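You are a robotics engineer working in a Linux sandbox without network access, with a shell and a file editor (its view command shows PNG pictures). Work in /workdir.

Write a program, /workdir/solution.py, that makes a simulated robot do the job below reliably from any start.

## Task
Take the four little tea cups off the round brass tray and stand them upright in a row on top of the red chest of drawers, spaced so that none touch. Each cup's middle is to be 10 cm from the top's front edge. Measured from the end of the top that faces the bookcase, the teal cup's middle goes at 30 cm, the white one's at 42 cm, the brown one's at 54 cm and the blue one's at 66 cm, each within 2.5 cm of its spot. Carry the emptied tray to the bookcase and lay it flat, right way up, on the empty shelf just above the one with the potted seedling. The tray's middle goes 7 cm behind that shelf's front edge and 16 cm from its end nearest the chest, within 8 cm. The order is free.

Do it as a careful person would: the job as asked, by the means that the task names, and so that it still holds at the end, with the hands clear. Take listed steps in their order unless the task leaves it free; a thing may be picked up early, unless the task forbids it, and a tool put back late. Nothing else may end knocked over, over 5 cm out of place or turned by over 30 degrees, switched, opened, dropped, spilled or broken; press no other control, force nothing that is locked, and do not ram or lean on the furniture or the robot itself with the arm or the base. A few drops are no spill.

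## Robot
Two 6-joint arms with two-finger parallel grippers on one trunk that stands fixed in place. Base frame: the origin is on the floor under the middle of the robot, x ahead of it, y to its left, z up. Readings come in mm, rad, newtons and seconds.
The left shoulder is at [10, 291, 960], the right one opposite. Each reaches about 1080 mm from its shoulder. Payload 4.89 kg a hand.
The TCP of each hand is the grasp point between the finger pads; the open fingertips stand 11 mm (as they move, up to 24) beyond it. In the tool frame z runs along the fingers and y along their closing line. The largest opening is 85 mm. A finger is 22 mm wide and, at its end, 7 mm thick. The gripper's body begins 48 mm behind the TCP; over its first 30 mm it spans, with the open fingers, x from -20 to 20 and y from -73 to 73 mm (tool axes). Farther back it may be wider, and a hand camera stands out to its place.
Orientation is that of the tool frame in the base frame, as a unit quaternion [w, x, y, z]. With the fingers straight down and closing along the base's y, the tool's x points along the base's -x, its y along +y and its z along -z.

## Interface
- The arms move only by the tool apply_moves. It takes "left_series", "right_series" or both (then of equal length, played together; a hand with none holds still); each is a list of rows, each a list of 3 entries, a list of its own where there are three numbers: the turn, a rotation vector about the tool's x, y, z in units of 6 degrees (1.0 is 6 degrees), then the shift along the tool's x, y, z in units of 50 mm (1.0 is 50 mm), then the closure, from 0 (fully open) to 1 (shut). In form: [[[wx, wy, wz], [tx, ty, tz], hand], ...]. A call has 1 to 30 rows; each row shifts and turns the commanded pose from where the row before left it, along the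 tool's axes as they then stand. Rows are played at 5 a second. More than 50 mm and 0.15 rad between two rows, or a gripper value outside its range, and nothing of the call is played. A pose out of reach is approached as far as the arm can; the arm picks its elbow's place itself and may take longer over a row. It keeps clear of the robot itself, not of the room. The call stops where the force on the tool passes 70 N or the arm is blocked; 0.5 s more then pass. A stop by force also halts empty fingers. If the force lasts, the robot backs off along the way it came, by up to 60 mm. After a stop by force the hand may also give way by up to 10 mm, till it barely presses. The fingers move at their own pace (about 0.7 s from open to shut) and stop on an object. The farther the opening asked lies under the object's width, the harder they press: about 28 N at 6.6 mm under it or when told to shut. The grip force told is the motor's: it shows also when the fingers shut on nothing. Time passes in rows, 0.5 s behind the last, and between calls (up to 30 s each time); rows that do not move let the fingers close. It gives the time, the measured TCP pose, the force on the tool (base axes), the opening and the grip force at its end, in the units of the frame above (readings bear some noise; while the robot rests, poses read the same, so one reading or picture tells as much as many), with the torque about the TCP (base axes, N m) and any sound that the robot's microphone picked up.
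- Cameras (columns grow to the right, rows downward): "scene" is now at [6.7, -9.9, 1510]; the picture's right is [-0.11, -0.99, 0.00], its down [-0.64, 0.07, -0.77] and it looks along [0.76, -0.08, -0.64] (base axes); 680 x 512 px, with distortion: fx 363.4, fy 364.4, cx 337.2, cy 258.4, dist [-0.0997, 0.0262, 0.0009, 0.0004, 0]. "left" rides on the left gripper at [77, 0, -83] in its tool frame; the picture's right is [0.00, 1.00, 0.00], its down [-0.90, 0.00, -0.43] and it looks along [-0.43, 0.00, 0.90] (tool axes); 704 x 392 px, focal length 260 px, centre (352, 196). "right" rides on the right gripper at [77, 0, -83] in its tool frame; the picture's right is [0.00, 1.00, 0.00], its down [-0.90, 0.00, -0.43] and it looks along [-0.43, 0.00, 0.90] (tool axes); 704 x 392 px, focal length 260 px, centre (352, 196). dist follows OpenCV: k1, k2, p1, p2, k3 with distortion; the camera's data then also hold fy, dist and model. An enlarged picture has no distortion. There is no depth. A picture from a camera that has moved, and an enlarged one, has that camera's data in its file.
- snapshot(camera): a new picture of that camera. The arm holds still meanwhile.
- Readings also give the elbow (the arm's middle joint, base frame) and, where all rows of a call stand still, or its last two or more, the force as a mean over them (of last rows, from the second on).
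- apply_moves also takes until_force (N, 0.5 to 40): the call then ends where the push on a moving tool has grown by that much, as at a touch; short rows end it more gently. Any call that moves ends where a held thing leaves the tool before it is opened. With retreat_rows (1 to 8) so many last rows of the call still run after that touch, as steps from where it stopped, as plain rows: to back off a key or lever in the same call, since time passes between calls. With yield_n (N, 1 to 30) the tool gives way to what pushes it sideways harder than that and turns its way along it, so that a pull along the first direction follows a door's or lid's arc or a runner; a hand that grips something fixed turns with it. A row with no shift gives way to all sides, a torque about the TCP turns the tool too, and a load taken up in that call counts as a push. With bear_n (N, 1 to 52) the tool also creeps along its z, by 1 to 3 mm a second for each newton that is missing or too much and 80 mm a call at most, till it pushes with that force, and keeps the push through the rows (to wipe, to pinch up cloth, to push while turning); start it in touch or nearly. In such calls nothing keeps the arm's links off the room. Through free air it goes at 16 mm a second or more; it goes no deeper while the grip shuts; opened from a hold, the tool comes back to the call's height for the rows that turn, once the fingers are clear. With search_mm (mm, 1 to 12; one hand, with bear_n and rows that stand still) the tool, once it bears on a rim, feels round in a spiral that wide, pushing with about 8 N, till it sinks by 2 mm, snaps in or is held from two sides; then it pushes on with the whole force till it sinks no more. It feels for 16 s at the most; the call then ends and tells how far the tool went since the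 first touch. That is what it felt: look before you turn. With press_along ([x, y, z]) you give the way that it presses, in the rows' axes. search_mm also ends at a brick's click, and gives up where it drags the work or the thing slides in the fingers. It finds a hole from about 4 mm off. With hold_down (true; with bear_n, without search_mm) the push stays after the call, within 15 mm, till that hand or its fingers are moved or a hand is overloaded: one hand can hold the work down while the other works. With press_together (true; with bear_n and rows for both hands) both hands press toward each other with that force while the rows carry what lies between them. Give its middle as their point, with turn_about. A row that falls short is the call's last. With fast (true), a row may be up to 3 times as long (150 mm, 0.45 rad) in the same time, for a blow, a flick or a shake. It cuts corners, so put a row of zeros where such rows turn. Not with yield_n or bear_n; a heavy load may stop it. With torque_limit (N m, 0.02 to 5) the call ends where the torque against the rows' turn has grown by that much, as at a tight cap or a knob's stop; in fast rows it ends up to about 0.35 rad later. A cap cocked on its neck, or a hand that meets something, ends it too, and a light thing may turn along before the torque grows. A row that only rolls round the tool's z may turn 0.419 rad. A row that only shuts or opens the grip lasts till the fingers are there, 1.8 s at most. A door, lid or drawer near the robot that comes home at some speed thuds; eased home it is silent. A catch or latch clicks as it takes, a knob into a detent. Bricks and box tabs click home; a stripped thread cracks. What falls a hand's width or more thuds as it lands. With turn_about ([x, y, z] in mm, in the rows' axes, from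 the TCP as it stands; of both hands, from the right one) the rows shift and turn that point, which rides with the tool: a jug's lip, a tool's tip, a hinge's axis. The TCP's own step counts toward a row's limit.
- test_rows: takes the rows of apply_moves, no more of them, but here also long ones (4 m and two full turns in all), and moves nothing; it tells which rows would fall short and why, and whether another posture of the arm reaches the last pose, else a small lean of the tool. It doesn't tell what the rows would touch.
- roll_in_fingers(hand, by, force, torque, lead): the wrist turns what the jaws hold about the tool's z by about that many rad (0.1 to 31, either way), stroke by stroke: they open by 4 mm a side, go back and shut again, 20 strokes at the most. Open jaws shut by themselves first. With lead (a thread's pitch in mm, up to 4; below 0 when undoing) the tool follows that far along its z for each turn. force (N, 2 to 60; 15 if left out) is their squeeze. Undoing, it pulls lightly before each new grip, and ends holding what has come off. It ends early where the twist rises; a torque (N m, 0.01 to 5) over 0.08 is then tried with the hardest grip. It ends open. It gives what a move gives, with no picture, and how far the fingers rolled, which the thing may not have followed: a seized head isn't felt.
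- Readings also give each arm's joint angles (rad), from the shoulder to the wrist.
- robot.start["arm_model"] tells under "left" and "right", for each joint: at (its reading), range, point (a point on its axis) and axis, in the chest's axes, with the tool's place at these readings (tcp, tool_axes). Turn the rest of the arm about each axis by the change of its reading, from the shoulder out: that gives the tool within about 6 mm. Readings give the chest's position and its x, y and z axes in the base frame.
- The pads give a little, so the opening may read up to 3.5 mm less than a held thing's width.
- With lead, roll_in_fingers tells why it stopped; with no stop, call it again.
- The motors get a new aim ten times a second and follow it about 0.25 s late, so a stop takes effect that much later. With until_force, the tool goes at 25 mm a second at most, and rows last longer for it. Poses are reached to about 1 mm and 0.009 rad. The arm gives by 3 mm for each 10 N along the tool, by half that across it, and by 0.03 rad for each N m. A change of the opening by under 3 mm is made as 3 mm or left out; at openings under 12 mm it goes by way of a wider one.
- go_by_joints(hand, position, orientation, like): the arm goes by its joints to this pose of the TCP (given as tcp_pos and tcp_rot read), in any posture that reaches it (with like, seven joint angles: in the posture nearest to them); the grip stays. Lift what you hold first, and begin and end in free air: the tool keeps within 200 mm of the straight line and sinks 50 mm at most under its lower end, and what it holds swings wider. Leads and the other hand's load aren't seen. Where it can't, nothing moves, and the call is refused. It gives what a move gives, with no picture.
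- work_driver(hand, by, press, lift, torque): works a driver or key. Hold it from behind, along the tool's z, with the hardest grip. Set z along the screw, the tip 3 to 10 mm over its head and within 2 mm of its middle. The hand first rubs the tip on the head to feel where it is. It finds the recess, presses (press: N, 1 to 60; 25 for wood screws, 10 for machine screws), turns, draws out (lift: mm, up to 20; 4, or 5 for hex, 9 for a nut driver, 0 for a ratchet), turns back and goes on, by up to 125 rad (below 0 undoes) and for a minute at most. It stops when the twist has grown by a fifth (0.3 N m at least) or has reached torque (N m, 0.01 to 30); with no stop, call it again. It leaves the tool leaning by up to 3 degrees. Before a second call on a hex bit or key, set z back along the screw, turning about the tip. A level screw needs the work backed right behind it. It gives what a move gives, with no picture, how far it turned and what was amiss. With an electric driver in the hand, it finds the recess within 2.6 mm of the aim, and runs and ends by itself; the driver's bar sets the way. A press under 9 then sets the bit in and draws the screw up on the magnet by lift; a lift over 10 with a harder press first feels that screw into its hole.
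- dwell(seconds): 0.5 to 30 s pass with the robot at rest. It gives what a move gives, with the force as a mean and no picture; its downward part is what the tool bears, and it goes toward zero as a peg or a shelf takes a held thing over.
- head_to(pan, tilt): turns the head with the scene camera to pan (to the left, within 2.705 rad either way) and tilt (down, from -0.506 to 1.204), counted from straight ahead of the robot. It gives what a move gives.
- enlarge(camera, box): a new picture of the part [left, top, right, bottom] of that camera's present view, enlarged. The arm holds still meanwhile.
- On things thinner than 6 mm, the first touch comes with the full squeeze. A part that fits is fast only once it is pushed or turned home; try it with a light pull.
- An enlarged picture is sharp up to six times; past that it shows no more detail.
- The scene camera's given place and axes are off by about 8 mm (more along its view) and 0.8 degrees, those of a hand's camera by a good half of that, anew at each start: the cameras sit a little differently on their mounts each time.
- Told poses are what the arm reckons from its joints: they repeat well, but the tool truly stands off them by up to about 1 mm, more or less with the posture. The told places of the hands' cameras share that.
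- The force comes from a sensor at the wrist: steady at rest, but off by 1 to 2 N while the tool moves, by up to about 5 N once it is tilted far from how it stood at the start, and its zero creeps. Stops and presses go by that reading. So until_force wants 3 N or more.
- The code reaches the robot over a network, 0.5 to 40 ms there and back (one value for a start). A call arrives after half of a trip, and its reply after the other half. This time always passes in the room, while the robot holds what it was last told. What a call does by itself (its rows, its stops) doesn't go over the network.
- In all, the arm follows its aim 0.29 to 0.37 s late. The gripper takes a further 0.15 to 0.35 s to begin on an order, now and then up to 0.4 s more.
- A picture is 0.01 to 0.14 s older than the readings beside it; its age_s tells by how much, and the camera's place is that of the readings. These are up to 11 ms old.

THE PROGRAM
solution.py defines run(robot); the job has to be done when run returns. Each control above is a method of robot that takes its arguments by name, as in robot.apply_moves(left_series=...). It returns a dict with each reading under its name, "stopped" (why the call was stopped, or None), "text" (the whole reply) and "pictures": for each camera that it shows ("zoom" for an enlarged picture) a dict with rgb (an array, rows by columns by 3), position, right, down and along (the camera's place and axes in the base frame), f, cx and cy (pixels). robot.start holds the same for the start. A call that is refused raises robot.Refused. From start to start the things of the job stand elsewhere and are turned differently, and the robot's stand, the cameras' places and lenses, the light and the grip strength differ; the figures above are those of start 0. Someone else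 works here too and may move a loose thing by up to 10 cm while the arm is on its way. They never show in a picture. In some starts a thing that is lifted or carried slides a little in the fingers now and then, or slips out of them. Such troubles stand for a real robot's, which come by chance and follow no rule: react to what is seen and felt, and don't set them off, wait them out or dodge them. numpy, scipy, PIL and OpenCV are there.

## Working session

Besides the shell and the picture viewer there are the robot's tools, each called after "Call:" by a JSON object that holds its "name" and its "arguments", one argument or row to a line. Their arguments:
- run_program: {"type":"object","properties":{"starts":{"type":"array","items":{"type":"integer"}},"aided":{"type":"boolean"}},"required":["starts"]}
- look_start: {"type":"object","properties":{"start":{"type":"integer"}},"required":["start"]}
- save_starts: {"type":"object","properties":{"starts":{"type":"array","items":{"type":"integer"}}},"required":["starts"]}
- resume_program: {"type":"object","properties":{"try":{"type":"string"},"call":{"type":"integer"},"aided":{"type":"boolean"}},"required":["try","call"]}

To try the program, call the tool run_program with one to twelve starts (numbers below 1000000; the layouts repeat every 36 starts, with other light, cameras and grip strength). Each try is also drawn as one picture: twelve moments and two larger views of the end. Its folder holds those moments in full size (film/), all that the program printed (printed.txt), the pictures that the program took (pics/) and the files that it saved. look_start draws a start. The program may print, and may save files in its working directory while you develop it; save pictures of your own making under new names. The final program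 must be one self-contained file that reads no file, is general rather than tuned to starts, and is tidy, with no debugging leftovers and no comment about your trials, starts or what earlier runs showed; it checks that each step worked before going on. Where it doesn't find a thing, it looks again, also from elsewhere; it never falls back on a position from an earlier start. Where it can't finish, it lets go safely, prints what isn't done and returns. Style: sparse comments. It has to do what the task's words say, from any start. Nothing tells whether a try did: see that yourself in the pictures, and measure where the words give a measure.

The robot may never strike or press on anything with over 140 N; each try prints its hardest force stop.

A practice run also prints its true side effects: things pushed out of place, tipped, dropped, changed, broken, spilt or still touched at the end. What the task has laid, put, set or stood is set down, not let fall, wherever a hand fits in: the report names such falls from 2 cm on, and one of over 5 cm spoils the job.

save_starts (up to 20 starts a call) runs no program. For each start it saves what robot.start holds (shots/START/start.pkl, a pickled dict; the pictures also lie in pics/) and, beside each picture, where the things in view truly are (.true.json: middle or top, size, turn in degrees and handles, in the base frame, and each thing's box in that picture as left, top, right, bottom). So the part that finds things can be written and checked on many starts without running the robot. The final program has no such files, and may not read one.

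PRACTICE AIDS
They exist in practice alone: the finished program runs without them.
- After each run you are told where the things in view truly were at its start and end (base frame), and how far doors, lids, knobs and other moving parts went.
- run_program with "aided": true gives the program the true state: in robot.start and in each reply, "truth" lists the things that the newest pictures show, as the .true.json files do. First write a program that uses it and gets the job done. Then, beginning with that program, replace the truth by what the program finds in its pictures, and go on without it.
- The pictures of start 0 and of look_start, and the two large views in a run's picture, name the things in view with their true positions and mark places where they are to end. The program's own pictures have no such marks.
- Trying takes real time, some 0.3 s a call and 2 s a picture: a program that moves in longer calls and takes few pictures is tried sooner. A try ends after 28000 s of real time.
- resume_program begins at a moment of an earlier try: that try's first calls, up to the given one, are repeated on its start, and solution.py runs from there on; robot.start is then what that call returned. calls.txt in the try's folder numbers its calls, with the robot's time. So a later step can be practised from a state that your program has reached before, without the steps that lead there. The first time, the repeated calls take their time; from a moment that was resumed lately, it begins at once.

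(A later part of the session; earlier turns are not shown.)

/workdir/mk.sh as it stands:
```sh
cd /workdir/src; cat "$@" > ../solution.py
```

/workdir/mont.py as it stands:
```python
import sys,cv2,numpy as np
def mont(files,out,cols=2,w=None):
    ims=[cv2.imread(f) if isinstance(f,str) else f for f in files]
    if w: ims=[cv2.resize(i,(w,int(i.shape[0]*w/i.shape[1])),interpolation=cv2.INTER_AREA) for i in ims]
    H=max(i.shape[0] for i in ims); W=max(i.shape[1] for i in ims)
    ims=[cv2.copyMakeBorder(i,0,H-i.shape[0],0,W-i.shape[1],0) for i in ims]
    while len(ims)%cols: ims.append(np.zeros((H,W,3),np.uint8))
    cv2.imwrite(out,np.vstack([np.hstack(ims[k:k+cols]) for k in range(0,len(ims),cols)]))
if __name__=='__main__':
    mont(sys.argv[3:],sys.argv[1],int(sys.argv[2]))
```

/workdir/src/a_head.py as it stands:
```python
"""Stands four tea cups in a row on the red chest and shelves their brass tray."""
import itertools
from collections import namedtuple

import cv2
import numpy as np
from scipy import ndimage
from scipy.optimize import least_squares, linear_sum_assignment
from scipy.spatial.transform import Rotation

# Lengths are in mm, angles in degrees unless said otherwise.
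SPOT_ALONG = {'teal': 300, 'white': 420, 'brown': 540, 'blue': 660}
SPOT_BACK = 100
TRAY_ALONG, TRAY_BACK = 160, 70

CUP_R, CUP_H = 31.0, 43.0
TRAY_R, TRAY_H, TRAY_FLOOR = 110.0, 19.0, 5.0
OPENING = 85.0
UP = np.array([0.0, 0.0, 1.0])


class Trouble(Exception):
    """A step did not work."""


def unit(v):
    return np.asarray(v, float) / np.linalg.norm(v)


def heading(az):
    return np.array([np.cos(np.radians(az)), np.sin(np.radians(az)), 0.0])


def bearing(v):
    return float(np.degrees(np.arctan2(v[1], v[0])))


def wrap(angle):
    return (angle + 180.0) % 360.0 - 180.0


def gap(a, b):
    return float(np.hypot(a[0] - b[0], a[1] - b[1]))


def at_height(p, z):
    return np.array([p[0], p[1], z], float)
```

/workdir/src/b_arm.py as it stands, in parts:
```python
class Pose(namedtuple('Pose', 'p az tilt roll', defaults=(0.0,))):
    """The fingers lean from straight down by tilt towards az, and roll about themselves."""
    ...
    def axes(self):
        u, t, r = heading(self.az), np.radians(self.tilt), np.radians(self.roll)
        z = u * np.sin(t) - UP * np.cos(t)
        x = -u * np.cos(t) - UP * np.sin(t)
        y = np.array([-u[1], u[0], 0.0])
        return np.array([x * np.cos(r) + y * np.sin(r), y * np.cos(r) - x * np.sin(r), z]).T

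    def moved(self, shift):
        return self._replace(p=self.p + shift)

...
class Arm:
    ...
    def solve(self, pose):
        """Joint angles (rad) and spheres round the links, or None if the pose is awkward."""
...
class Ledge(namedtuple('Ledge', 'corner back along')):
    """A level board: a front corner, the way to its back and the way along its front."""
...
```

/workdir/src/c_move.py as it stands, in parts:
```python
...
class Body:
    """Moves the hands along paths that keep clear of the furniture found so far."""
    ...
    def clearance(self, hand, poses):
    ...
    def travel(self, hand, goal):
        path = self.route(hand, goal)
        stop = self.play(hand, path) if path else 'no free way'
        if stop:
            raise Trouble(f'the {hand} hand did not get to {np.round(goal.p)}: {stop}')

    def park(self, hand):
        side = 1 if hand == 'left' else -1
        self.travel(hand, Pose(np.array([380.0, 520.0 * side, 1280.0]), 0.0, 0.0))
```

Call:
{"name": "resume_program", "arguments": {
  "try": "runs/008_start6",
  "call": 41,
  "aided": true
}}

```text
start 6: the program ran to its end; ended at 81 s after 17 calls; force stops 0; side effects: none; picture: runs/009_start6/film.png
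truly, at the start (base frame, mm): tea cup middle [755.0, -215.0, 976.0], turned -158.0 degrees; apothecary chest top top [867.0, 250.0, 950.0], turned -90.0 degrees; tea cup middle [820.0, -179.0, 976.0], turned -157.0 degrees; tea cup middle [703.0, -146.0, 976.0], turned -157.0 degrees; tea cup middle [778.0, -104.0, 976.0], turned -157.0 degrees; offering tray middle [772.0, -142.0, 959.0], turned -157.0 degrees; bookcase fourth shelf top [892.0, -690.0, 1140.0], turned -90.0 degrees
truly, at the end (base frame, mm): tea cup middle [755.0, -215.0, 976.0], turned -158.0 degrees; apothecary chest top top [867.0, 250.0, 950.0], turned -90.0 degrees; tea cup middle [827.0, -179.0, 976.0], turned -161.0 degrees; tea cup middle [789.0, 299.0, 971.0], turned -167.0 degrees; tea cup middle [789.0, 420.0, 971.0], turned -173.0 degrees; offering tray middle [772.0, -142.0, 959.0], turned -157.0 degrees; bookcase fourth shelf top [892.0, -690.0, 1140.0], turned -90.0 degrees; apothecary chest odds drawer middle [817.0, -104.0, 847.0], slid to 0.0 (shut 0.0, open 230.0); book middle [875.0, -334.0, 901.0], turned 0.0 degrees; book middle [868.0, -373.0, 920.0], turned 0.0 degrees; book middle [864.0, -415.0, 910.0], turned 0.0 degrees; book middle [885.0, -457.0, 915.0], turned 0.0 degrees; apothecary chest keys drawer middle [817.0, -104.0, 708.0], slid to 0.0 (shut 0.0, open 230.0); book middle [866.0, -495.0, 904.0], turned 0.0 degrees; apothecary chest gifts drawer middle [817.0, 132.0, 847.0], slid to 0.0 (shut 0.0, open 230.0); book middle [879.0, -534.0, 896.0], turned 0.0 degrees
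truly, parts that move: apothecary chest odds drawer slides from 0 (shut) to 230 (open) mm: 0 at the start, 0 to 0 on the way, 0 at the end; apothecary chest gifts drawer slides from 0 (shut) to 230 (open) mm: 0 at the start, 0 to 0 on the way, 0 at the end; apothecary chest keys drawer slides from 0 (shut) to 230 (open) mm: 0 at the start, 0 to 0 on the way, 0 at the end; apothecary chest tickets drawer slides from 0 (shut) to 230 (open) mm: 0 at the start, 0 to 0 on the way, 0 at the end; apothecary chest polish drawer slides from 0 (shut) to 230 (open) mm: 0 at the start, 0 to 0 on the way, 0 at the end; apothecary chest holders drawer slides from 0 (shut) to 230 (open) mm: 0 at the start, 0 to 0 on the way, 0 at the end; apothecary chest letters drawer slides from 0 (shut) to 230 (open) mm: 0 at the start, 0 to 0 on the way, 0 at the end; apothecary chest cones drawer slides from 0 (shut) to 230 (open) mm: 0 at the start, 0 to 0 on the way, 0 at the end
start 72.1 [823.3, -178.9, 993.6] 76.5 0.1 [820.0, -179.0, 976.0] 0 
shut 74.1 [823.3, -178.8, 993.9] 59.8 40.0 [820.0, -178.0, 976.0] 0 
up 75.0 [823.3, -178.7, 1001.2] 59.8 40.1 [820.0, -178.0, 983.0] 0 
up 75.8 [823.5, -178.9, 1010.6] 58.8 7.2 [820.0, -179.0, 976.0] 0 
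up 77.2 [823.4, -178.9, 1016.5] 58.8 40.0 [820.0, -179.0, 982.0] 0 
up 78.3 [822.4, -179.7, 1026.3] 58.8 40.1 [819.0, -180.0, 992.0] 1 
up 79.5 [823.7, -178.6, 1033.5] 47.3 0.0 [827.0, -179.0, 976.0] 0 stopped in row 1 (left hand): the held thing left the tool; 
up 80.1 [823.8, -178.5, 1041.2] 50.0 0.0 [827.0, -179.0, 976.0] 0 stopped in row 1 (left hand): the held thing left the tool; 
up 81.0 [823.7, -178.4, 1048.7] 50.0 0.1 [827.0, -179.0, 976.0] 0
```

```bash
cd /workdir; P=runs/009_start6/pics; python3 mont.py pics/a.png 2 $(ls $P/*left.png | tail -9 | sed -n '1p;2p;4p;6p')
```

```text
(no output)
```

View /workdir/pics/a.png

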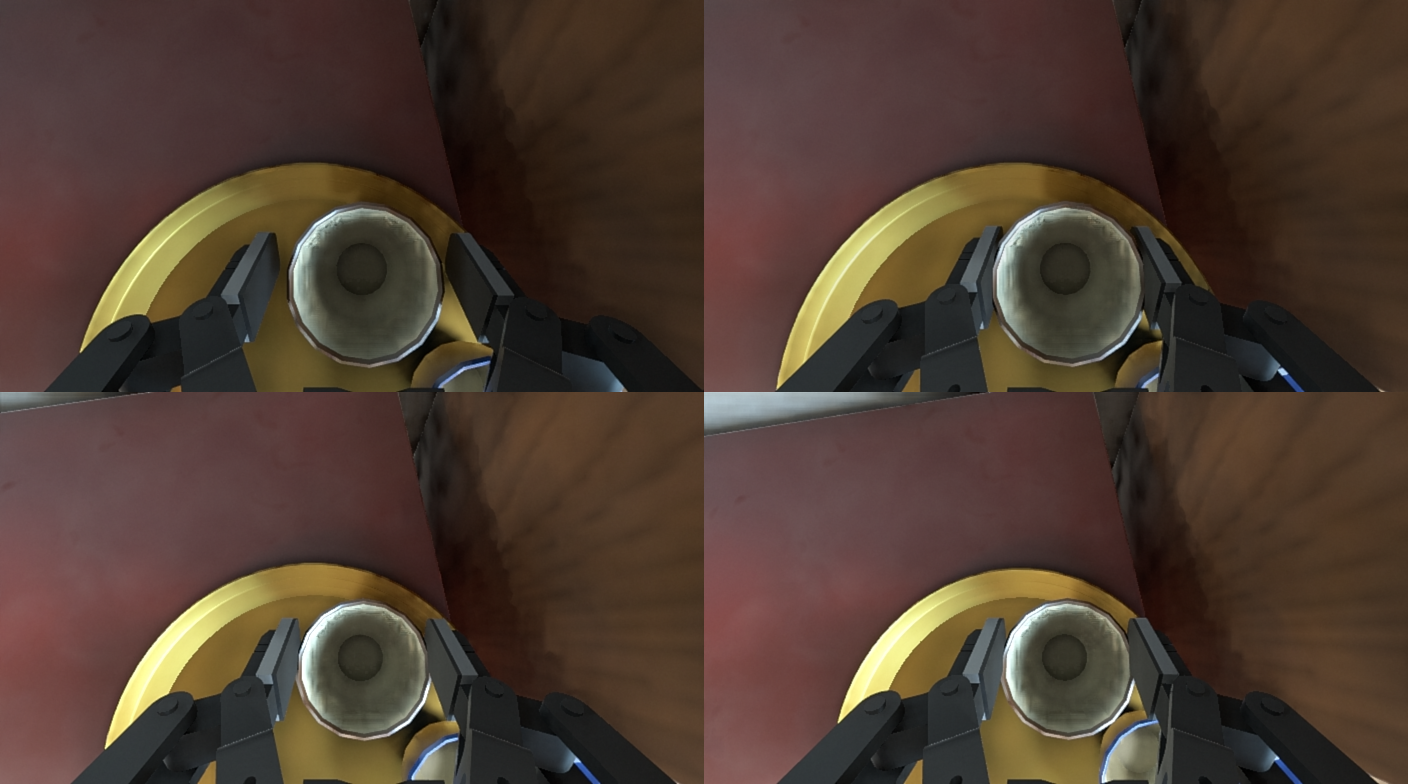

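```bash
cd /workdir; cat > src/collect.py <<'E'
import pickle

def vantage(target, az, tilt, distance=260.0, roll=0.0):
    pose = Pose(target, az, tilt, roll)
    return pose.moved(-pose.axes @ np.array([77 - 0.216 * distance, 0, 0.976 * distance - 83]))


def varied_views(body, hand, target, count):
    options = [vantage(target, az, tilt) for tilt in (-35, -20, 0, 20, 32) for az in range(-180, 180, 15)]
    options = [pose for pose in options if body.clearance(hand, [pose]) > 40]
    angle = lambda a, b: Rotation.from_matrix(a.axes.T @ b.axes).magnitude()
    lean = lambda a, b: np.arccos(min(1.0, a.axes[:, 2] @ b.axes[:, 2]))
    chosen = []
    while len(chosen) < count:
        if chosen:
            worth = lambda pose: min(min(angle(pose, c), 1.5) + 1.5 * lean(pose, c) for c in chosen)
        else:
            worth = lambda pose: -angle(pose, body.aim[hand])
        chosen.append(max(options, key=worth))
    return sorted(chosen, key=lambda pose: body.arms[hand].solve(pose)[0][5])


def run(robot):
    b = Body(robot)
    log = []
    def keep(tag, reply, name):
        log.append((tag, reply['pictures'][name], reply['truth']))
    things = robot.start['truth']
    tray = np.array(next(t for t in things if t['name'] == 'offering tray')['centre'])
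    top = np.array(next(t for t in things if t['name'] == 'apothecary chest top')['top'])
    corner = top + [-178, -490, 0]
    robot.head_to(pan=-0.7, tilt=0.45)
    keep('case', robot.snapshot(camera='scene'), 'scene')
    b.park('left'); b.park('right')
    robot.head_to(pan=-0.1, tilt=0.62)
    reply = robot.snapshot(camera='scene'); keep('scene', reply, 'scene')
    p = reply['pictures']['scene']; d = tray - p['position']
    u, v = p['cx'] + p['f'] * (d @ p['right']) / (d @ p['along']), p['cy'] + p['f'] * (d @ p['down']) / (d @ p['along'])
    keep('zoom', robot.enlarge(camera='scene', box=[int(u - 80), int(v - 60), int(u + 80), int(v + 60)]), 'zoom')
    X, Y = np.array([1., 0, 0]), np.array([0, 1., 0])
    b.chest = Ledge(tray + [-130, -250, 0], X, Y)
    b.shelf = Ledge(tray + [-30, -120, 0], X, -Y)
    target = at_height(tray, 998)
    for pose in varied_views(b, 'right', target, 4):
        b.travel('right', pose); keep('cal right', robot.snapshot(camera='right'), 'right')
    b.shelf = Ledge(corner + [0, -20, 0], X, -Y)
    for along, up, tilt, az in [(-150, 400, 55, -10), (-330, 250, 65, -25), (-200, 90, 80, -20)]:
        pose = Pose(corner + [-90, along, up], az, tilt)
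        try:
            b.travel('right', pose); keep('shelf', robot.snapshot(camera='right'), 'right')
        except Trouble as e:
            print(e)
    b.park('right')
    b.shelf = Ledge(corner + [71, -70, 190], X, -Y)
    for pose in varied_views(b, 'left', target, 4):
        b.travel('left', pose); keep('cal left', robot.snapshot(camera='left'), 'left')
    for along, az, tilt in [(130, -160, -22), (420, -160, -22)]:
        pose = Pose(target, az, tilt)
        pose = pose._replace(p=tray + [0, along, 300] - pose.axes @ [77, 0, -83])
        try:
            b.travel('left', pose); keep('edge', robot.snapshot(camera='left'), 'left')
        except Trouble as e:
            print(e)
    pickle.dump((log, things), open('log.pkl', 'wb'))
E
sh mk.sh a_head.py b_arm.py c_move.py collect.py
cat > fake.py <<'E'
import pickle, json, numpy as np
from scipy.spatial.transform import Rotation
class Fake:
    def __init__(s, n):
        s.start = pickle.load(open(f'/workdir/shots/{n}/start.pkl','rb'))
        s.start['truth'] = json.load(open(f'/workdir/shots/{n}/pics/000_right.true.json'))['things']
        s.st = dict(s.start); s.rows = 0
    def apply_moves(s, **kw):
        s.st = dict(s.st)
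        for h in ('left','right'):
            if h+'_series' in kw:
                w,x,y,z = s.st[h+'_tcp_rot']; R = Rotation.from_quat([x,y,z,w]); p = np.array(s.st[h+'_tcp_pos'])
                for t,sh,g in kw[h+'_series']:
                    p = p + R.apply(np.array(sh)*50); R = R*Rotation.from_rotvec(np.array(t)*np.radians(6)); s.rows += 1
                x,y,z,w = R.as_quat(); s.st[h+'_tcp_rot']=[w,x,y,z]; s.st[h+'_tcp_pos']=list(p)
        return s.st
    def head_to(s, **kw): return s.st
    def snapshot(s, camera): return s.start
    def enlarge(s, camera, box): return dict(s.start, pictures={'zoom':None})
E
cat > t_fake.py <<'E'
exec(open('solution.py').read())
from fake import Fake
import os; os.chdir('/tmp')
for n in [0,5,6,11,13,14,30]:
    f=Fake(n)
    try: run(f); print(n,'rows',f.rows)
    except Trouble as e: print(n,'FAIL',e)
E
time python3 t_fake.py
```

```text
0 rows 322
5 rows 338
6 rows 353
the right hand did not get to [ 499. -490. 1350.]: no free way
the right hand did not get to [ 499. -540. 1040.]: no free way
11 rows 317
13 rows 351
the left hand did not get to [ 697. -139. 1153.]: no free way
14 rows 341
30 rows 339
real	0m1.:00s
user	0m2.023s
sys	0m0.067s
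```

Call:
{"name": "run_program", "arguments": {
  "starts": [0,5,6,9,10,12,13,14,16,22],
  "aided": true
}}

```text
start 0: the program ran to its end; ended at 82 s after 37 calls; force stops 0; side effects: none; picture: runs/010_start0/film.png
truly, at the start (base frame, mm): tea cup middle [646.0, -76.0, 976.0], turned 90.0 degrees; apothecary chest top top [817.0, 250.0, 950.0], turned -90.0 degrees; tea cup middle [655.0, -150.0, 976.0], turned 90.0 degrees; tea cup middle [730.0, -55.0, 976.0], turned 90.0 degrees; tea cup middle [740.0, -140.0, 976.0], turned 90.0 degrees; offering tray middle [707.0, -120.0, 959.0], turned 90.0 degrees; bookcase fourth shelf top [842.0, -690.0, 1140.0], turned -90.0 degrees
truly, at the end (base frame, mm): tea cup middle [646.0, -76.0, 976.0], turned 90.0 degrees; apothecary chest top top [817.0, 250.0, 950.0], turned -90.0 degrees; tea cup middle [655.0, -150.0, 976.0], turned 90.0 degrees; tea cup middle [730.0, -55.0, 976.0], turned 90.0 degrees; tea cup middle [740.0, -140.0, 976.0], turned 90.0 degrees; offering tray middle [707.0, -120.0, 959.0], turned 90.0 degrees; bookcase fourth shelf top [842.0, -690.0, 1140.0], turned -90.0 degrees; apothecary chest polish drawer middle [767.0, 368.0, 847.0], slid to 0.0 (shut 0.0, open 230.0); apothecary chest gifts drawer middle [767.0, 132.0, 847.0], slid to 0.0 (shut 0.0, open 230.0); brass water pot middle [866.0, 660.0, 1011.0], turned 90.0 degrees
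truly, parts that move: apothecary chest odds drawer slides from 0 (shut) to 230 (open) mm: 0 at the start, 0 to 0 on the way, 0 at the end; apothecary chest gifts drawer slides from 0 (shut) to 230 (open) mm: 0 at the start, 0 to 0 on the way, 0 at the end; apothecary chest keys drawer slides from 0 (shut) to 230 (open) mm: 0 at the start, 0 to 0 on the way, 0 at the end; apothecary chest tickets drawer slides from 0 (shut) to 230 (open) mm: 0 at the start, 0 to 0 on the way, 0 at the end; apothecary chest polish drawer slides from 0 (shut) to 230 (open) mm: 0 at the start, 0 to 0 on the way, 0 at the end

start 5: the program ran to its end; ended at 88 s after 40 calls; force stops 0; side effects: none; picture: runs/010_start5/film.png
truly, at the start (base frame, mm): tea cup middle [739.0, -63.0, 976.0], turned -75.0 degrees; apothecary chest top top [767.0, 350.0, 950.0], turned -90.0 degrees; tea cup middle [712.0, 7.0, 976.0], turned -75.0 degrees; tea cup middle [664.0, -105.0, 976.0], turned -75.0 degrees; tea cup middle [633.0, -25.0, 976.0], turned -75.0 degrees; offering tray middle [669.0, -36.0, 959.0], turned -75.0 degrees; bookcase fourth shelf top [792.0, -590.0, 1140.0], turned -90.0 degrees
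truly, at the end (base frame, mm): tea cup middle [739.0, -63.0, 976.0], turned -75.0 degrees; apothecary chest top top [767.0, 350.0, 950.0], turned -90.0 degrees; tea cup middle [712.0, 7.0, 976.0], turned -75.0 degrees; tea cup middle [664.0, -105.0, 976.0], turned -75.0 degrees; tea cup middle [633.0, -25.0, 976.0], turned -75.0 degrees; offering tray middle [669.0, -36.0, 959.0], turned -75.0 degrees; bookcase fourth shelf top [792.0, -590.0, 1140.0], turned -90.0 degrees; apothecary chest polish drawer middle [717.0, 468.0, 847.0], slid to 0.0 (shut 0.0, open 230.0); apothecary chest gifts drawer middle [717.0, 232.0, 847.0], slid to 0.0 (shut 0.0, open 230.0); brass water pot middle [850.0, 719.0, 1011.0], turned 90.0 degrees
truly, parts that move: apothecary chest odds drawer slides from 0 (shut) to 230 (open) mm: 0 at the start, 0 to 0 on the way, 0 at the end; apothecary chest gifts drawer slides from 0 (shut) to 230 (open) mm: 0 at the start, 0 to 0 on the way, 0 at the end; apothecary chest keys drawer slides from 0 (shut) to 230 (open) mm: 0 at the start, 0 to 0 on the way, 0 at the end; apothecary chest polish drawer slides from 0 (shut) to 230 (open) mm: 0 at the start, 0 to 0 on the way, 0 at the end

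start 6: the program ran to its end; ended at 88 s after 40 calls; force stops 0; side effects: none; picture: runs/010_start6/film.png
truly, at the start (base frame, mm): tea cup middle [755.0, -215.0, 976.0], turned -158.0 degrees; apothecary chest top top [867.0, 250.0, 950.0], turned -90.0 degrees; tea cup middle [820.0, -179.0, 976.0], turned -157.0 degrees; tea cup middle [703.0, -146.0, 976.0], turned -157.0 degrees; tea cup middle [778.0, -104.0, 976.0], turned -157.0 degrees; offering tray middle [772.0, -142.0, 959.0], turned -157.0 degrees; bookcase fourth shelf top [892.0, -690.0, 1140.0], turned -90.0 degrees
truly, at the end (base frame, mm): tea cup middle [755.0, -215.0, 976.0], turned -158.0 degrees; apothecary chest top top [867.0, 250.0, 950.0], turned -90.0 degrees; tea cup middle [820.0, -179.0, 976.0], turned -157.0 degrees; tea cup middle [703.0, -146.0, 976.0], turned -157.0 degrees; tea cup middle [778.0, -104.0, 976.0], turned -157.0 degrees; offering tray middle [772.0, -142.0, 959.0], turned -157.0 degrees; bookcase fourth shelf top [892.0, -690.0, 1140.0], turned -90.0 degrees; apothecary chest polish drawer middle [817.0, 368.0, 847.0], slid to 0.0 (shut 0.0, open 230.0); apothecary chest gifts drawer middle [817.0, 132.0, 847.0], slid to 0.0 (shut 0.0, open 230.0); brass water pot middle [950.0, 606.0, 1011.0], turned 90.0 degrees
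truly, parts that move: apothecary chest odds drawer slides from 0 (shut) to 230 (open) mm: 0 at the start, 0 to 0 on the way, 0 at the end; apothecary chest gifts drawer slides from 0 (shut) to 230 (open) mm: 0 at the start, 0 to 0 on the way, 0 at the end; apothecary chest keys drawer slides from 0 (shut) to 230 (open) mm: 0 at the start, 0 to 0 on the way, 0 at the end; apothecary chest polish drawer slides from 0 (shut) to 230 (open) mm: 0 at the start, 0 to 0 on the way, 0 at the end

start 9: the program ran to its end; ended at 84 s after 38 calls; force stops 0; side effects: none; picture: runs/010_start9/film.png
truly, at the start (base frame, mm): tea cup middle [675.0, -50.0, 976.0], turned 81.0 degrees; apothecary chest top top [817.0, 300.0, 950.0], turned -90.0 degrees; tea cup middle [673.0, -125.0, 976.0], turned 82.0 degrees; tea cup middle [761.0, -42.0, 976.0], turned 82.0 degrees; tea cup middle [758.0, -127.0, 976.0], turned 82.0 degrees; offering tray middle [729.0, -103.0, 959.0], turned 82.0 degrees; bookcase fourth shelf top [842.0, -640.0, 1140.0], turned -90.0 degrees
truly, at the end (base frame, mm): tea cup middle [675.0, -50.0, 976.0], turned 81.0 degrees; apothecary chest top top [817.0, 300.0, 950.0], turned -90.0 degrees; tea cup middle [673.0, -125.0, 976.0], turned 82.0 degrees; tea cup middle [761.0, -42.0, 976.0], turned 82.0 degrees; tea cup middle [758.0, -127.0, 976.0], turned 82.0 degrees; offering tray middle [729.0, -103.0, 959.0], turned 82.0 degrees; bookcase fourth shelf top [842.0, -640.0, 1140.0], turned -90.0 degrees; apothecary chest polish drawer middle [767.0, 418.0, 847.0], slid to 0.0 (shut 0.0, open 230.0); apothecary chest gifts drawer middle [767.0, 182.0, 847.0], slid to 0.0 (shut 0.0, open 230.0); brass water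 pot middle [798.0, 710.0, 1011.0], turned 90.0 degrees
truly, parts that move: apothecary chest odds drawer slides from 0 (shut) to 230 (open) mm: 0 at the start, 0 to 0 on the way, 0 at the end; apothecary chest gifts drawer slides from 0 (shut) to 230 (open) mm: 0 at the start, 0 to 0 on the way, 0 at the end; apothecary chest keys drawer slides from 0 (shut) to 230 (open) mm: 0 at the start, 0 to 0 on the way, 0 at the end; apothecary chest polish drawer slides from 0 (shut) to 230 (open) mm: 0 at the start, 0 to 0 on the way, 0 at the end

start 10: the program ran to its end; ended at 74 s after 30 calls; force stops 0; side effects: none; picture: runs/010_start10/film.png
truly, at the start (base frame, mm): tea cup middle [646.0, -251.0, 976.0], turned -172.0 degrees; apothecary chest top top [767.0, 200.0, 950.0], turned -90.0 degrees; tea cup middle [718.0, -231.0, 976.0], turned -171.0 degrees; tea cup middle [612.0, -171.0, 976.0], turned -171.0 degrees; tea cup middle [695.0, -149.0, 976.0], turned -171.0 degrees; offering tray middle [680.0, -184.0, 959.0], turned -171.0 degrees; bookcase fourth shelf top [792.0, -740.0, 1140.0], turned -90.0 degrees
truly, at the end (base frame, mm): tea cup middle [646.0, -251.0, 976.0], turned -172.0 degrees; apothecary chest top top [767.0, 200.0, 950.0], turned -90.0 degrees; tea cup middle [718.0, -231.0, 976.0], turned -171.0 degrees; tea cup middle [612.0, -171.0, 976.0], turned -171.0 degrees; tea cup middle [695.0, -149.0, 976.0], turned -171.0 degrees; offering tray middle [680.0, -184.0, 959.0], turned -171.0 degrees; bookcase fourth shelf top [792.0, -740.0, 1140.0], turned -90.0 degrees; apothecary chest polish drawer middle [717.0, 318.0, 847.0], slid to 0.0 (shut 0.0, open 230.0); apothecary chest gifts drawer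 middle [717.0, 82.0, 847.0], slid to 0.0 (shut 0.0, open 230.0); brass water pot middle [850.0, 511.0, 1011.0], turned 90.0 degrees
truly, parts that move: apothecary chest odds drawer slides from 0 (shut) to 230 (open) mm: 0 at the start, 0 to 0 on the way, 0 at the end; apothecary chest gifts drawer slides from 0 (shut) to 230 (open) mm: 0 at the start, 0 to 0 on the way, 0 at the end; apothecary chest keys drawer slides from 0 (shut) to 230 (open) mm: 0 at the start, 0 to 0 on the way, 0 at the end; apothecary chest tickets drawer slides from 0 (shut) to 230 (open) mm: 0 at the start, 0 to 0 on the way, 0 at the end; apothecary chest polish drawer slides from 0 (shut) to 230 (open) mm: 0 at the start, 0 to 0 on the way, 0 at the end
the right hand did not get to [ 499. -440. 1350.]: no free way
the right hand did not get to [ 499. -620. 1200.]: no free way
the right hand did not get to [ 499. -490. 1040.]: no free way

start 12: the program ran to its end; ended at 82 s after 37 calls; force stops 0; side effects: none; picture: runs/010_start12/film.png
truly, at the start (base frame, mm): tea cup middle [772.0, -202.0, 976.0], turned -103.0 degrees; apothecary chest top top [817.0, 250.0, 950.0], turned -90.0 degrees; tea cup middle [780.0, -128.0, 976.0], turned -103.0 degrees; tea cup middle [686.0, -204.0, 976.0], turned -103.0 degrees; tea cup middle [694.0, -119.0, 976.0], turned -103.0 degrees; offering tray middle [722.0, -146.0, 959.0], turned -103.0 degrees; bookcase fourth shelf top [842.0, -690.0, 1140.0], turned -90.0 degrees
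truly, at the end (base frame, mm): tea cup middle [772.0, -202.0, 976.0], turned -103.0 degrees; apothecary chest top top [817.0, 250.0, 950.0], turned -90.0 degrees; tea cup middle [780.0, -128.0, 976.0], turned -103.0 degrees; tea cup middle [686.0, -204.0, 976.0], turned -103.0 degrees; tea cup middle [694.0, -119.0, 976.0], turned -103.0 degrees; offering tray middle [722.0, -146.0, 959.0], turned -103.0 degrees; bookcase fourth shelf top [842.0, -690.0, 1140.0], turned -90.0 degrees; apothecary chest polish drawer middle [767.0, 368.0, 847.0], slid to 0.0 (shut 0.0, open 230.0); apothecary chest gifts drawer middle [767.0, 132.0, 847.0], slid to 0.0 (shut 0.0, open 230.0); brass water pot middle [742.0, 660.0, 1011.0], turned 90.0 degrees
truly, parts that move: apothecary chest odds drawer slides from 0 (shut) to 230 (open) mm: 0 at the start, 0 to 0 on the way, 0 at the end; apothecary chest gifts drawer slides from 0 (shut) to 230 (open) mm: 0 at the start, 0 to 0 on the way, 0 at the end; apothecary chest keys drawer slides from 0 (shut) to 230 (open) mm: 0 at the start, 0 to 0 on the way, 0 at the end; apothecary chest tickets drawer slides from 0 (shut) to 230 (open) mm: 0 at the start, 0 to 0 on the way, 0 at the end; apothecary chest polish drawer slides from 0 (shut) to 230 (open) mm: 0 at the start, 0 to 0 on the way, 0 at the end

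start 13: the program ran to its end; ended at 88 s after 40 calls; force stops 0; side effects: none; picture: runs/010_start13/film.png
truly, at the start (base frame, mm): tea cup middle [663.0, -232.0, 976.0], turned 115.0 degrees; apothecary chest top top [817.0, 150.0, 950.0], turned -90.0 degrees; tea cup middle [702.0, -295.0, 976.0], turned 115.0 degrees; tea cup middle [730.0, -178.0, 976.0], turned 115.0 degrees; tea cup middle [775.0, -250.0, 976.0], turned 115.0 degrees; offering tray middle [737.0, -246.0, 959.0], turned 115.0 degrees; bookcase fourth shelf top [842.0, -790.0, 1140.0], turned -90.0 degrees
truly, at the end (base frame, mm): tea cup middle [663.0, -232.0, 976.0], turned 115.0 degrees; apothecary chest top top [817.0, 150.0, 950.0], turned -90.0 degrees; tea cup middle [702.0, -295.0, 976.0], turned 115.0 degrees; tea cup middle [730.0, -178.0, 976.0], turned 115.0 degrees; tea cup middle [775.0, -250.0, 976.0], turned 115.0 degrees; offering tray middle [737.0, -246.0, 959.0], turned 115.0 degrees; bookcase fourth shelf top [842.0, -790.0, 1140.0], turned -90.0 degrees; apothecary chest polish drawer middle [767.0, 268.0, 847.0], slid to 0.0 (shut 0.0, open 230.0); apothecary chest gifts drawer middle [767.0, 32.0, 847.0], slid to 0.0 (shut 0.0, open 230.0)
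truly, parts that move: apothecary chest odds drawer slides from 0 (shut) to 230 (open) mm: 0 at the start, 0 to 0 on the way, 0 at the end; apothecary chest gifts drawer slides from 0 (shut) to 230 (open) mm: 0 at the start, 0 to 0 on the way, 0 at the end; apothecary chest keys drawer slides from 0 (shut) to 230 (open) mm: 0 at the start, 0 to 0 on the way, 0 at the end; apothecary chest tickets drawer slides from 0 (shut) to 230 (open) mm: 0 at the start, 0 to 0 on the way, 0 at the end; apothecary chest polish drawer slides from 0 (shut) to 230 (open) mm: 0 at the start, 0 to 0 on the way, 0 at the end

start 14: the program ran to its end; ended at 87 s after 38 calls; force stops 0; side effects: none; picture: runs/010_start14/film.png
truly, at the start (base frame, mm): tea cup middle [752.0, -182.0, 976.0], turned 23.0 degrees; apothecary chest top top [817.0, 150.0, 950.0], turned -90.0 degrees; tea cup middle [687.0, -218.0, 976.0], turned 23.0 degrees; tea cup middle [804.0, -251.0, 976.0], turned 23.0 degrees; tea cup middle [729.0, -293.0, 976.0], turned 23.0 degrees; offering tray middle [735.0, -255.0, 959.0], turned 23.0 degrees; bookcase fourth shelf top [842.0, -790.0, 1140.0], turned -90.0 degrees
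truly, at the end (base frame, mm): tea cup middle [752.0, -182.0, 976.0], turned 23.0 degrees; apothecary chest top top [817.0, 150.0, 950.0], turned -90.0 degrees; tea cup middle [687.0, -218.0, 976.0], turned 23.0 degrees; tea cup middle [804.0, -251.0, 976.0], turned 23.0 degrees; tea cup middle [729.0, -293.0, 976.0], turned 23.0 degrees; offering tray middle [735.0, -255.0, 959.0], turned 23.0 degrees; bookcase fourth shelf top [842.0, -790.0, 1140.0], turned -90.0 degrees; apothecary chest polish drawer middle [767.0, 268.0, 847.0], slid to 0.0 (shut 0.0, open 230.0); apothecary chest gifts drawer middle [767.0, 32.0, 847.0], slid to 0.0 (shut 0.0, open 230.0); brass water pot middle [721.0, 560.0, 1011.0], turned 90.0 degrees
truly, parts that move: apothecary chest odds drawer slides from 0 (shut) to 230 (open) mm: 0 at the start, 0 to 0 on the way, 0 at the end; apothecary chest gifts drawer slides from 0 (shut) to 230 (open) mm: 0 at the start, 0 to 0 on the way, 0 at the end; apothecary chest keys drawer slides from 0 (shut) to 230 (open) mm: 0 at the start, 0 to 0 on the way, 0 at the end; apothecary chest polish drawer slides from 0 (shut) to 230 (open) mm: 0 at the start, 0 to 0 on the way, 0 at the end
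the left hand did not get to [ 697. -139. 1153.]: no free way

start 16: the program ran to its end; ended at 82 s after 34 calls; force stops 0; side effects: none; picture: runs/010_start16/film.png
truly, at the start (base frame, mm): tea cup middle [720.0, -148.0, 976.0], turned 4.0 degrees; apothecary chest top top [767.0, 150.0, 950.0], turned -90.0 degrees; tea cup middle [647.0, -162.0, 976.0], turned 4.0 degrees; tea cup middle [746.0, -230.0, 976.0], turned 4.0 degrees; tea cup middle [662.0, -246.0, 976.0], turned 4.0 degrees; offering tray middle [680.0, -212.0, 959.0], turned 4.0 degrees; bookcase fourth shelf top [792.0, -790.0, 1140.0], turned -90.0 degrees
truly, at the end (base frame, mm): tea cup middle [720.0, -148.0, 976.0], turned 4.0 degrees; apothecary chest top top [767.0, 150.0, 950.0], turned -90.0 degrees; tea cup middle [647.0, -162.0, 976.0], turned 4.0 degrees; tea cup middle [746.0, -230.0, 976.0], turned 4.0 degrees; tea cup middle [662.0, -246.0, 976.0], turned 4.0 degrees; offering tray middle [680.0, -212.0, 959.0], turned 4.0 degrees; bookcase fourth shelf top [792.0, -790.0, 1140.0], turned -90.0 degrees; apothecary chest polish drawer middle [717.0, 268.0, 847.0], slid to 0.0 (shut 0.0, open 230.0); apothecary chest gifts drawer middle [717.0, 32.0, 847.0], slid to 0.0 (shut 0.0, open 230.0); brass water pot middle [850.0, 444.0, 1011.0], turned 90.0 degrees; apothecary chest letters drawer middle [717.0, 504.0, 847.0], slid to 0.0 (shut 0.0, open 230.0)
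truly, parts that move: apothecary chest odds drawer slides from 0 (shut) to 230 (open) mm: 0 at the start, 0 to 0 on the way, 0 at the end; apothecary chest gifts drawer slides from 0 (shut) to 230 (open) mm: 0 at the start, 0 to 0 on the way, 0 at the end; apothecary chest keys drawer slides from 0 (shut) to 230 (open) mm: 0 at the start, 0 to 0 on the way, 0 at the end; apothecary chest tickets drawer slides from 0 (shut) to 230 (open) mm: 0 at the start, 0 to 0 on the way, 0 at the end; apothecary chest polish drawer slides from 0 (shut) to 230 (open) mm: 0 at the start, 0 to 0 on the way, 0 at the end; apothecary chest letters drawer slides from 0 (shut) to 230 (open) mm: 0 at the start, 0 to 0 on the way, 0 at the end
the right hand did not get to [ 499. -490. 1350.]: no free way
the right hand did not get to [ 499. -540. 1040.]: no free way

start 22: the program ran to its end; ended at 77 s after 38 calls; force stops 0; side effects: none; picture: runs/010_start22/film.png
truly, at the start (base frame, mm): tea cup middle [615.0, 22.0, 976.0], turned 87.0 degrees; apothecary chest top top [767.0, 350.0, 950.0], turned -90.0 degrees; tea cup middle [620.0, -53.0, 976.0], turned 87.0 degrees; tea cup middle [699.0, 39.0, 976.0], turned 87.0 degrees; tea cup middle [706.0, -46.0, 976.0], turned 87.0 degrees; offering tray middle [674.0, -25.0, 959.0], turned 88.0 degrees; bookcase fourth shelf top [792.0, -590.0, 1140.0], turned -90.0 degrees
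truly, at the end (base frame, mm): tea cup middle [615.0, 22.0, 976.0], turned 87.0 degrees; apothecary chest top top [767.0, 350.0, 950.0], turned -90.0 degrees; tea cup middle [620.0, -53.0, 976.0], turned 87.0 degrees; tea cup middle [699.0, 39.0, 976.0], turned 87.0 degrees; tea cup middle [706.0, -46.0, 976.0], turned 87.0 degrees; offering tray middle [674.0, -25.0, 959.0], turned 88.0 degrees; bookcase fourth shelf top [792.0, -590.0, 1140.0], turned -90.0 degrees; apothecary chest polish drawer middle [717.0, 468.0, 847.0], slid to 0.0 (shut 0.0, open 230.0); apothecary chest gifts drawer middle [717.0, 232.0, 847.0], slid to 0.0 (shut 0.0, open 230.0)
truly, parts that move: apothecary chest odds drawer slides from 0 (shut) to 230 (open) mm: 0 at the start, 0 to 0 on the way, 0 at the end; apothecary chest gifts drawer slides from 0 (shut) to 230 (open) mm: 0 at the start, 0 to 0 on the way, 0 at the end; apothecary chest keys drawer slides from 0 (shut) to 230 (open) mm: 0 at the start, 0 to 0 on the way, 0 at the end; apothecary chest tickets drawer slides from 0 (shut) to 230 (open) mm: 0 at the start, 0 to 0 on the way, 0 at the end; apothecary chest polish drawer slides from 0 (shut) to 230 (open) mm: 0 at the start, 0 to 0 on the way, 0 at the end
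```

```bash
cd /workdir; python3 - <<'E'
import pickle,cv2,numpy as np
from mont import mont
log,_=pickle.load(open('runs/010_start13/log.pkl','rb'))
ims=[]
for tag,p,t in log:
    im=p['rgb'][...,::-1].copy(); im=cv2.resize(im,None,fx=392/im.shape[0],fy=392/im.shape[0],interpolation=cv2.INTER_AREA); cv2.putText(im,tag,(5,25),0,0.9,(0,255,255),2); ims.append(cv2.resize(im,None,fx=.7,fy=.7,interpolation=cv2.INTER_AREA))
mont(ims,'pics/a.png',4)
E
```

```text
(no output)
```

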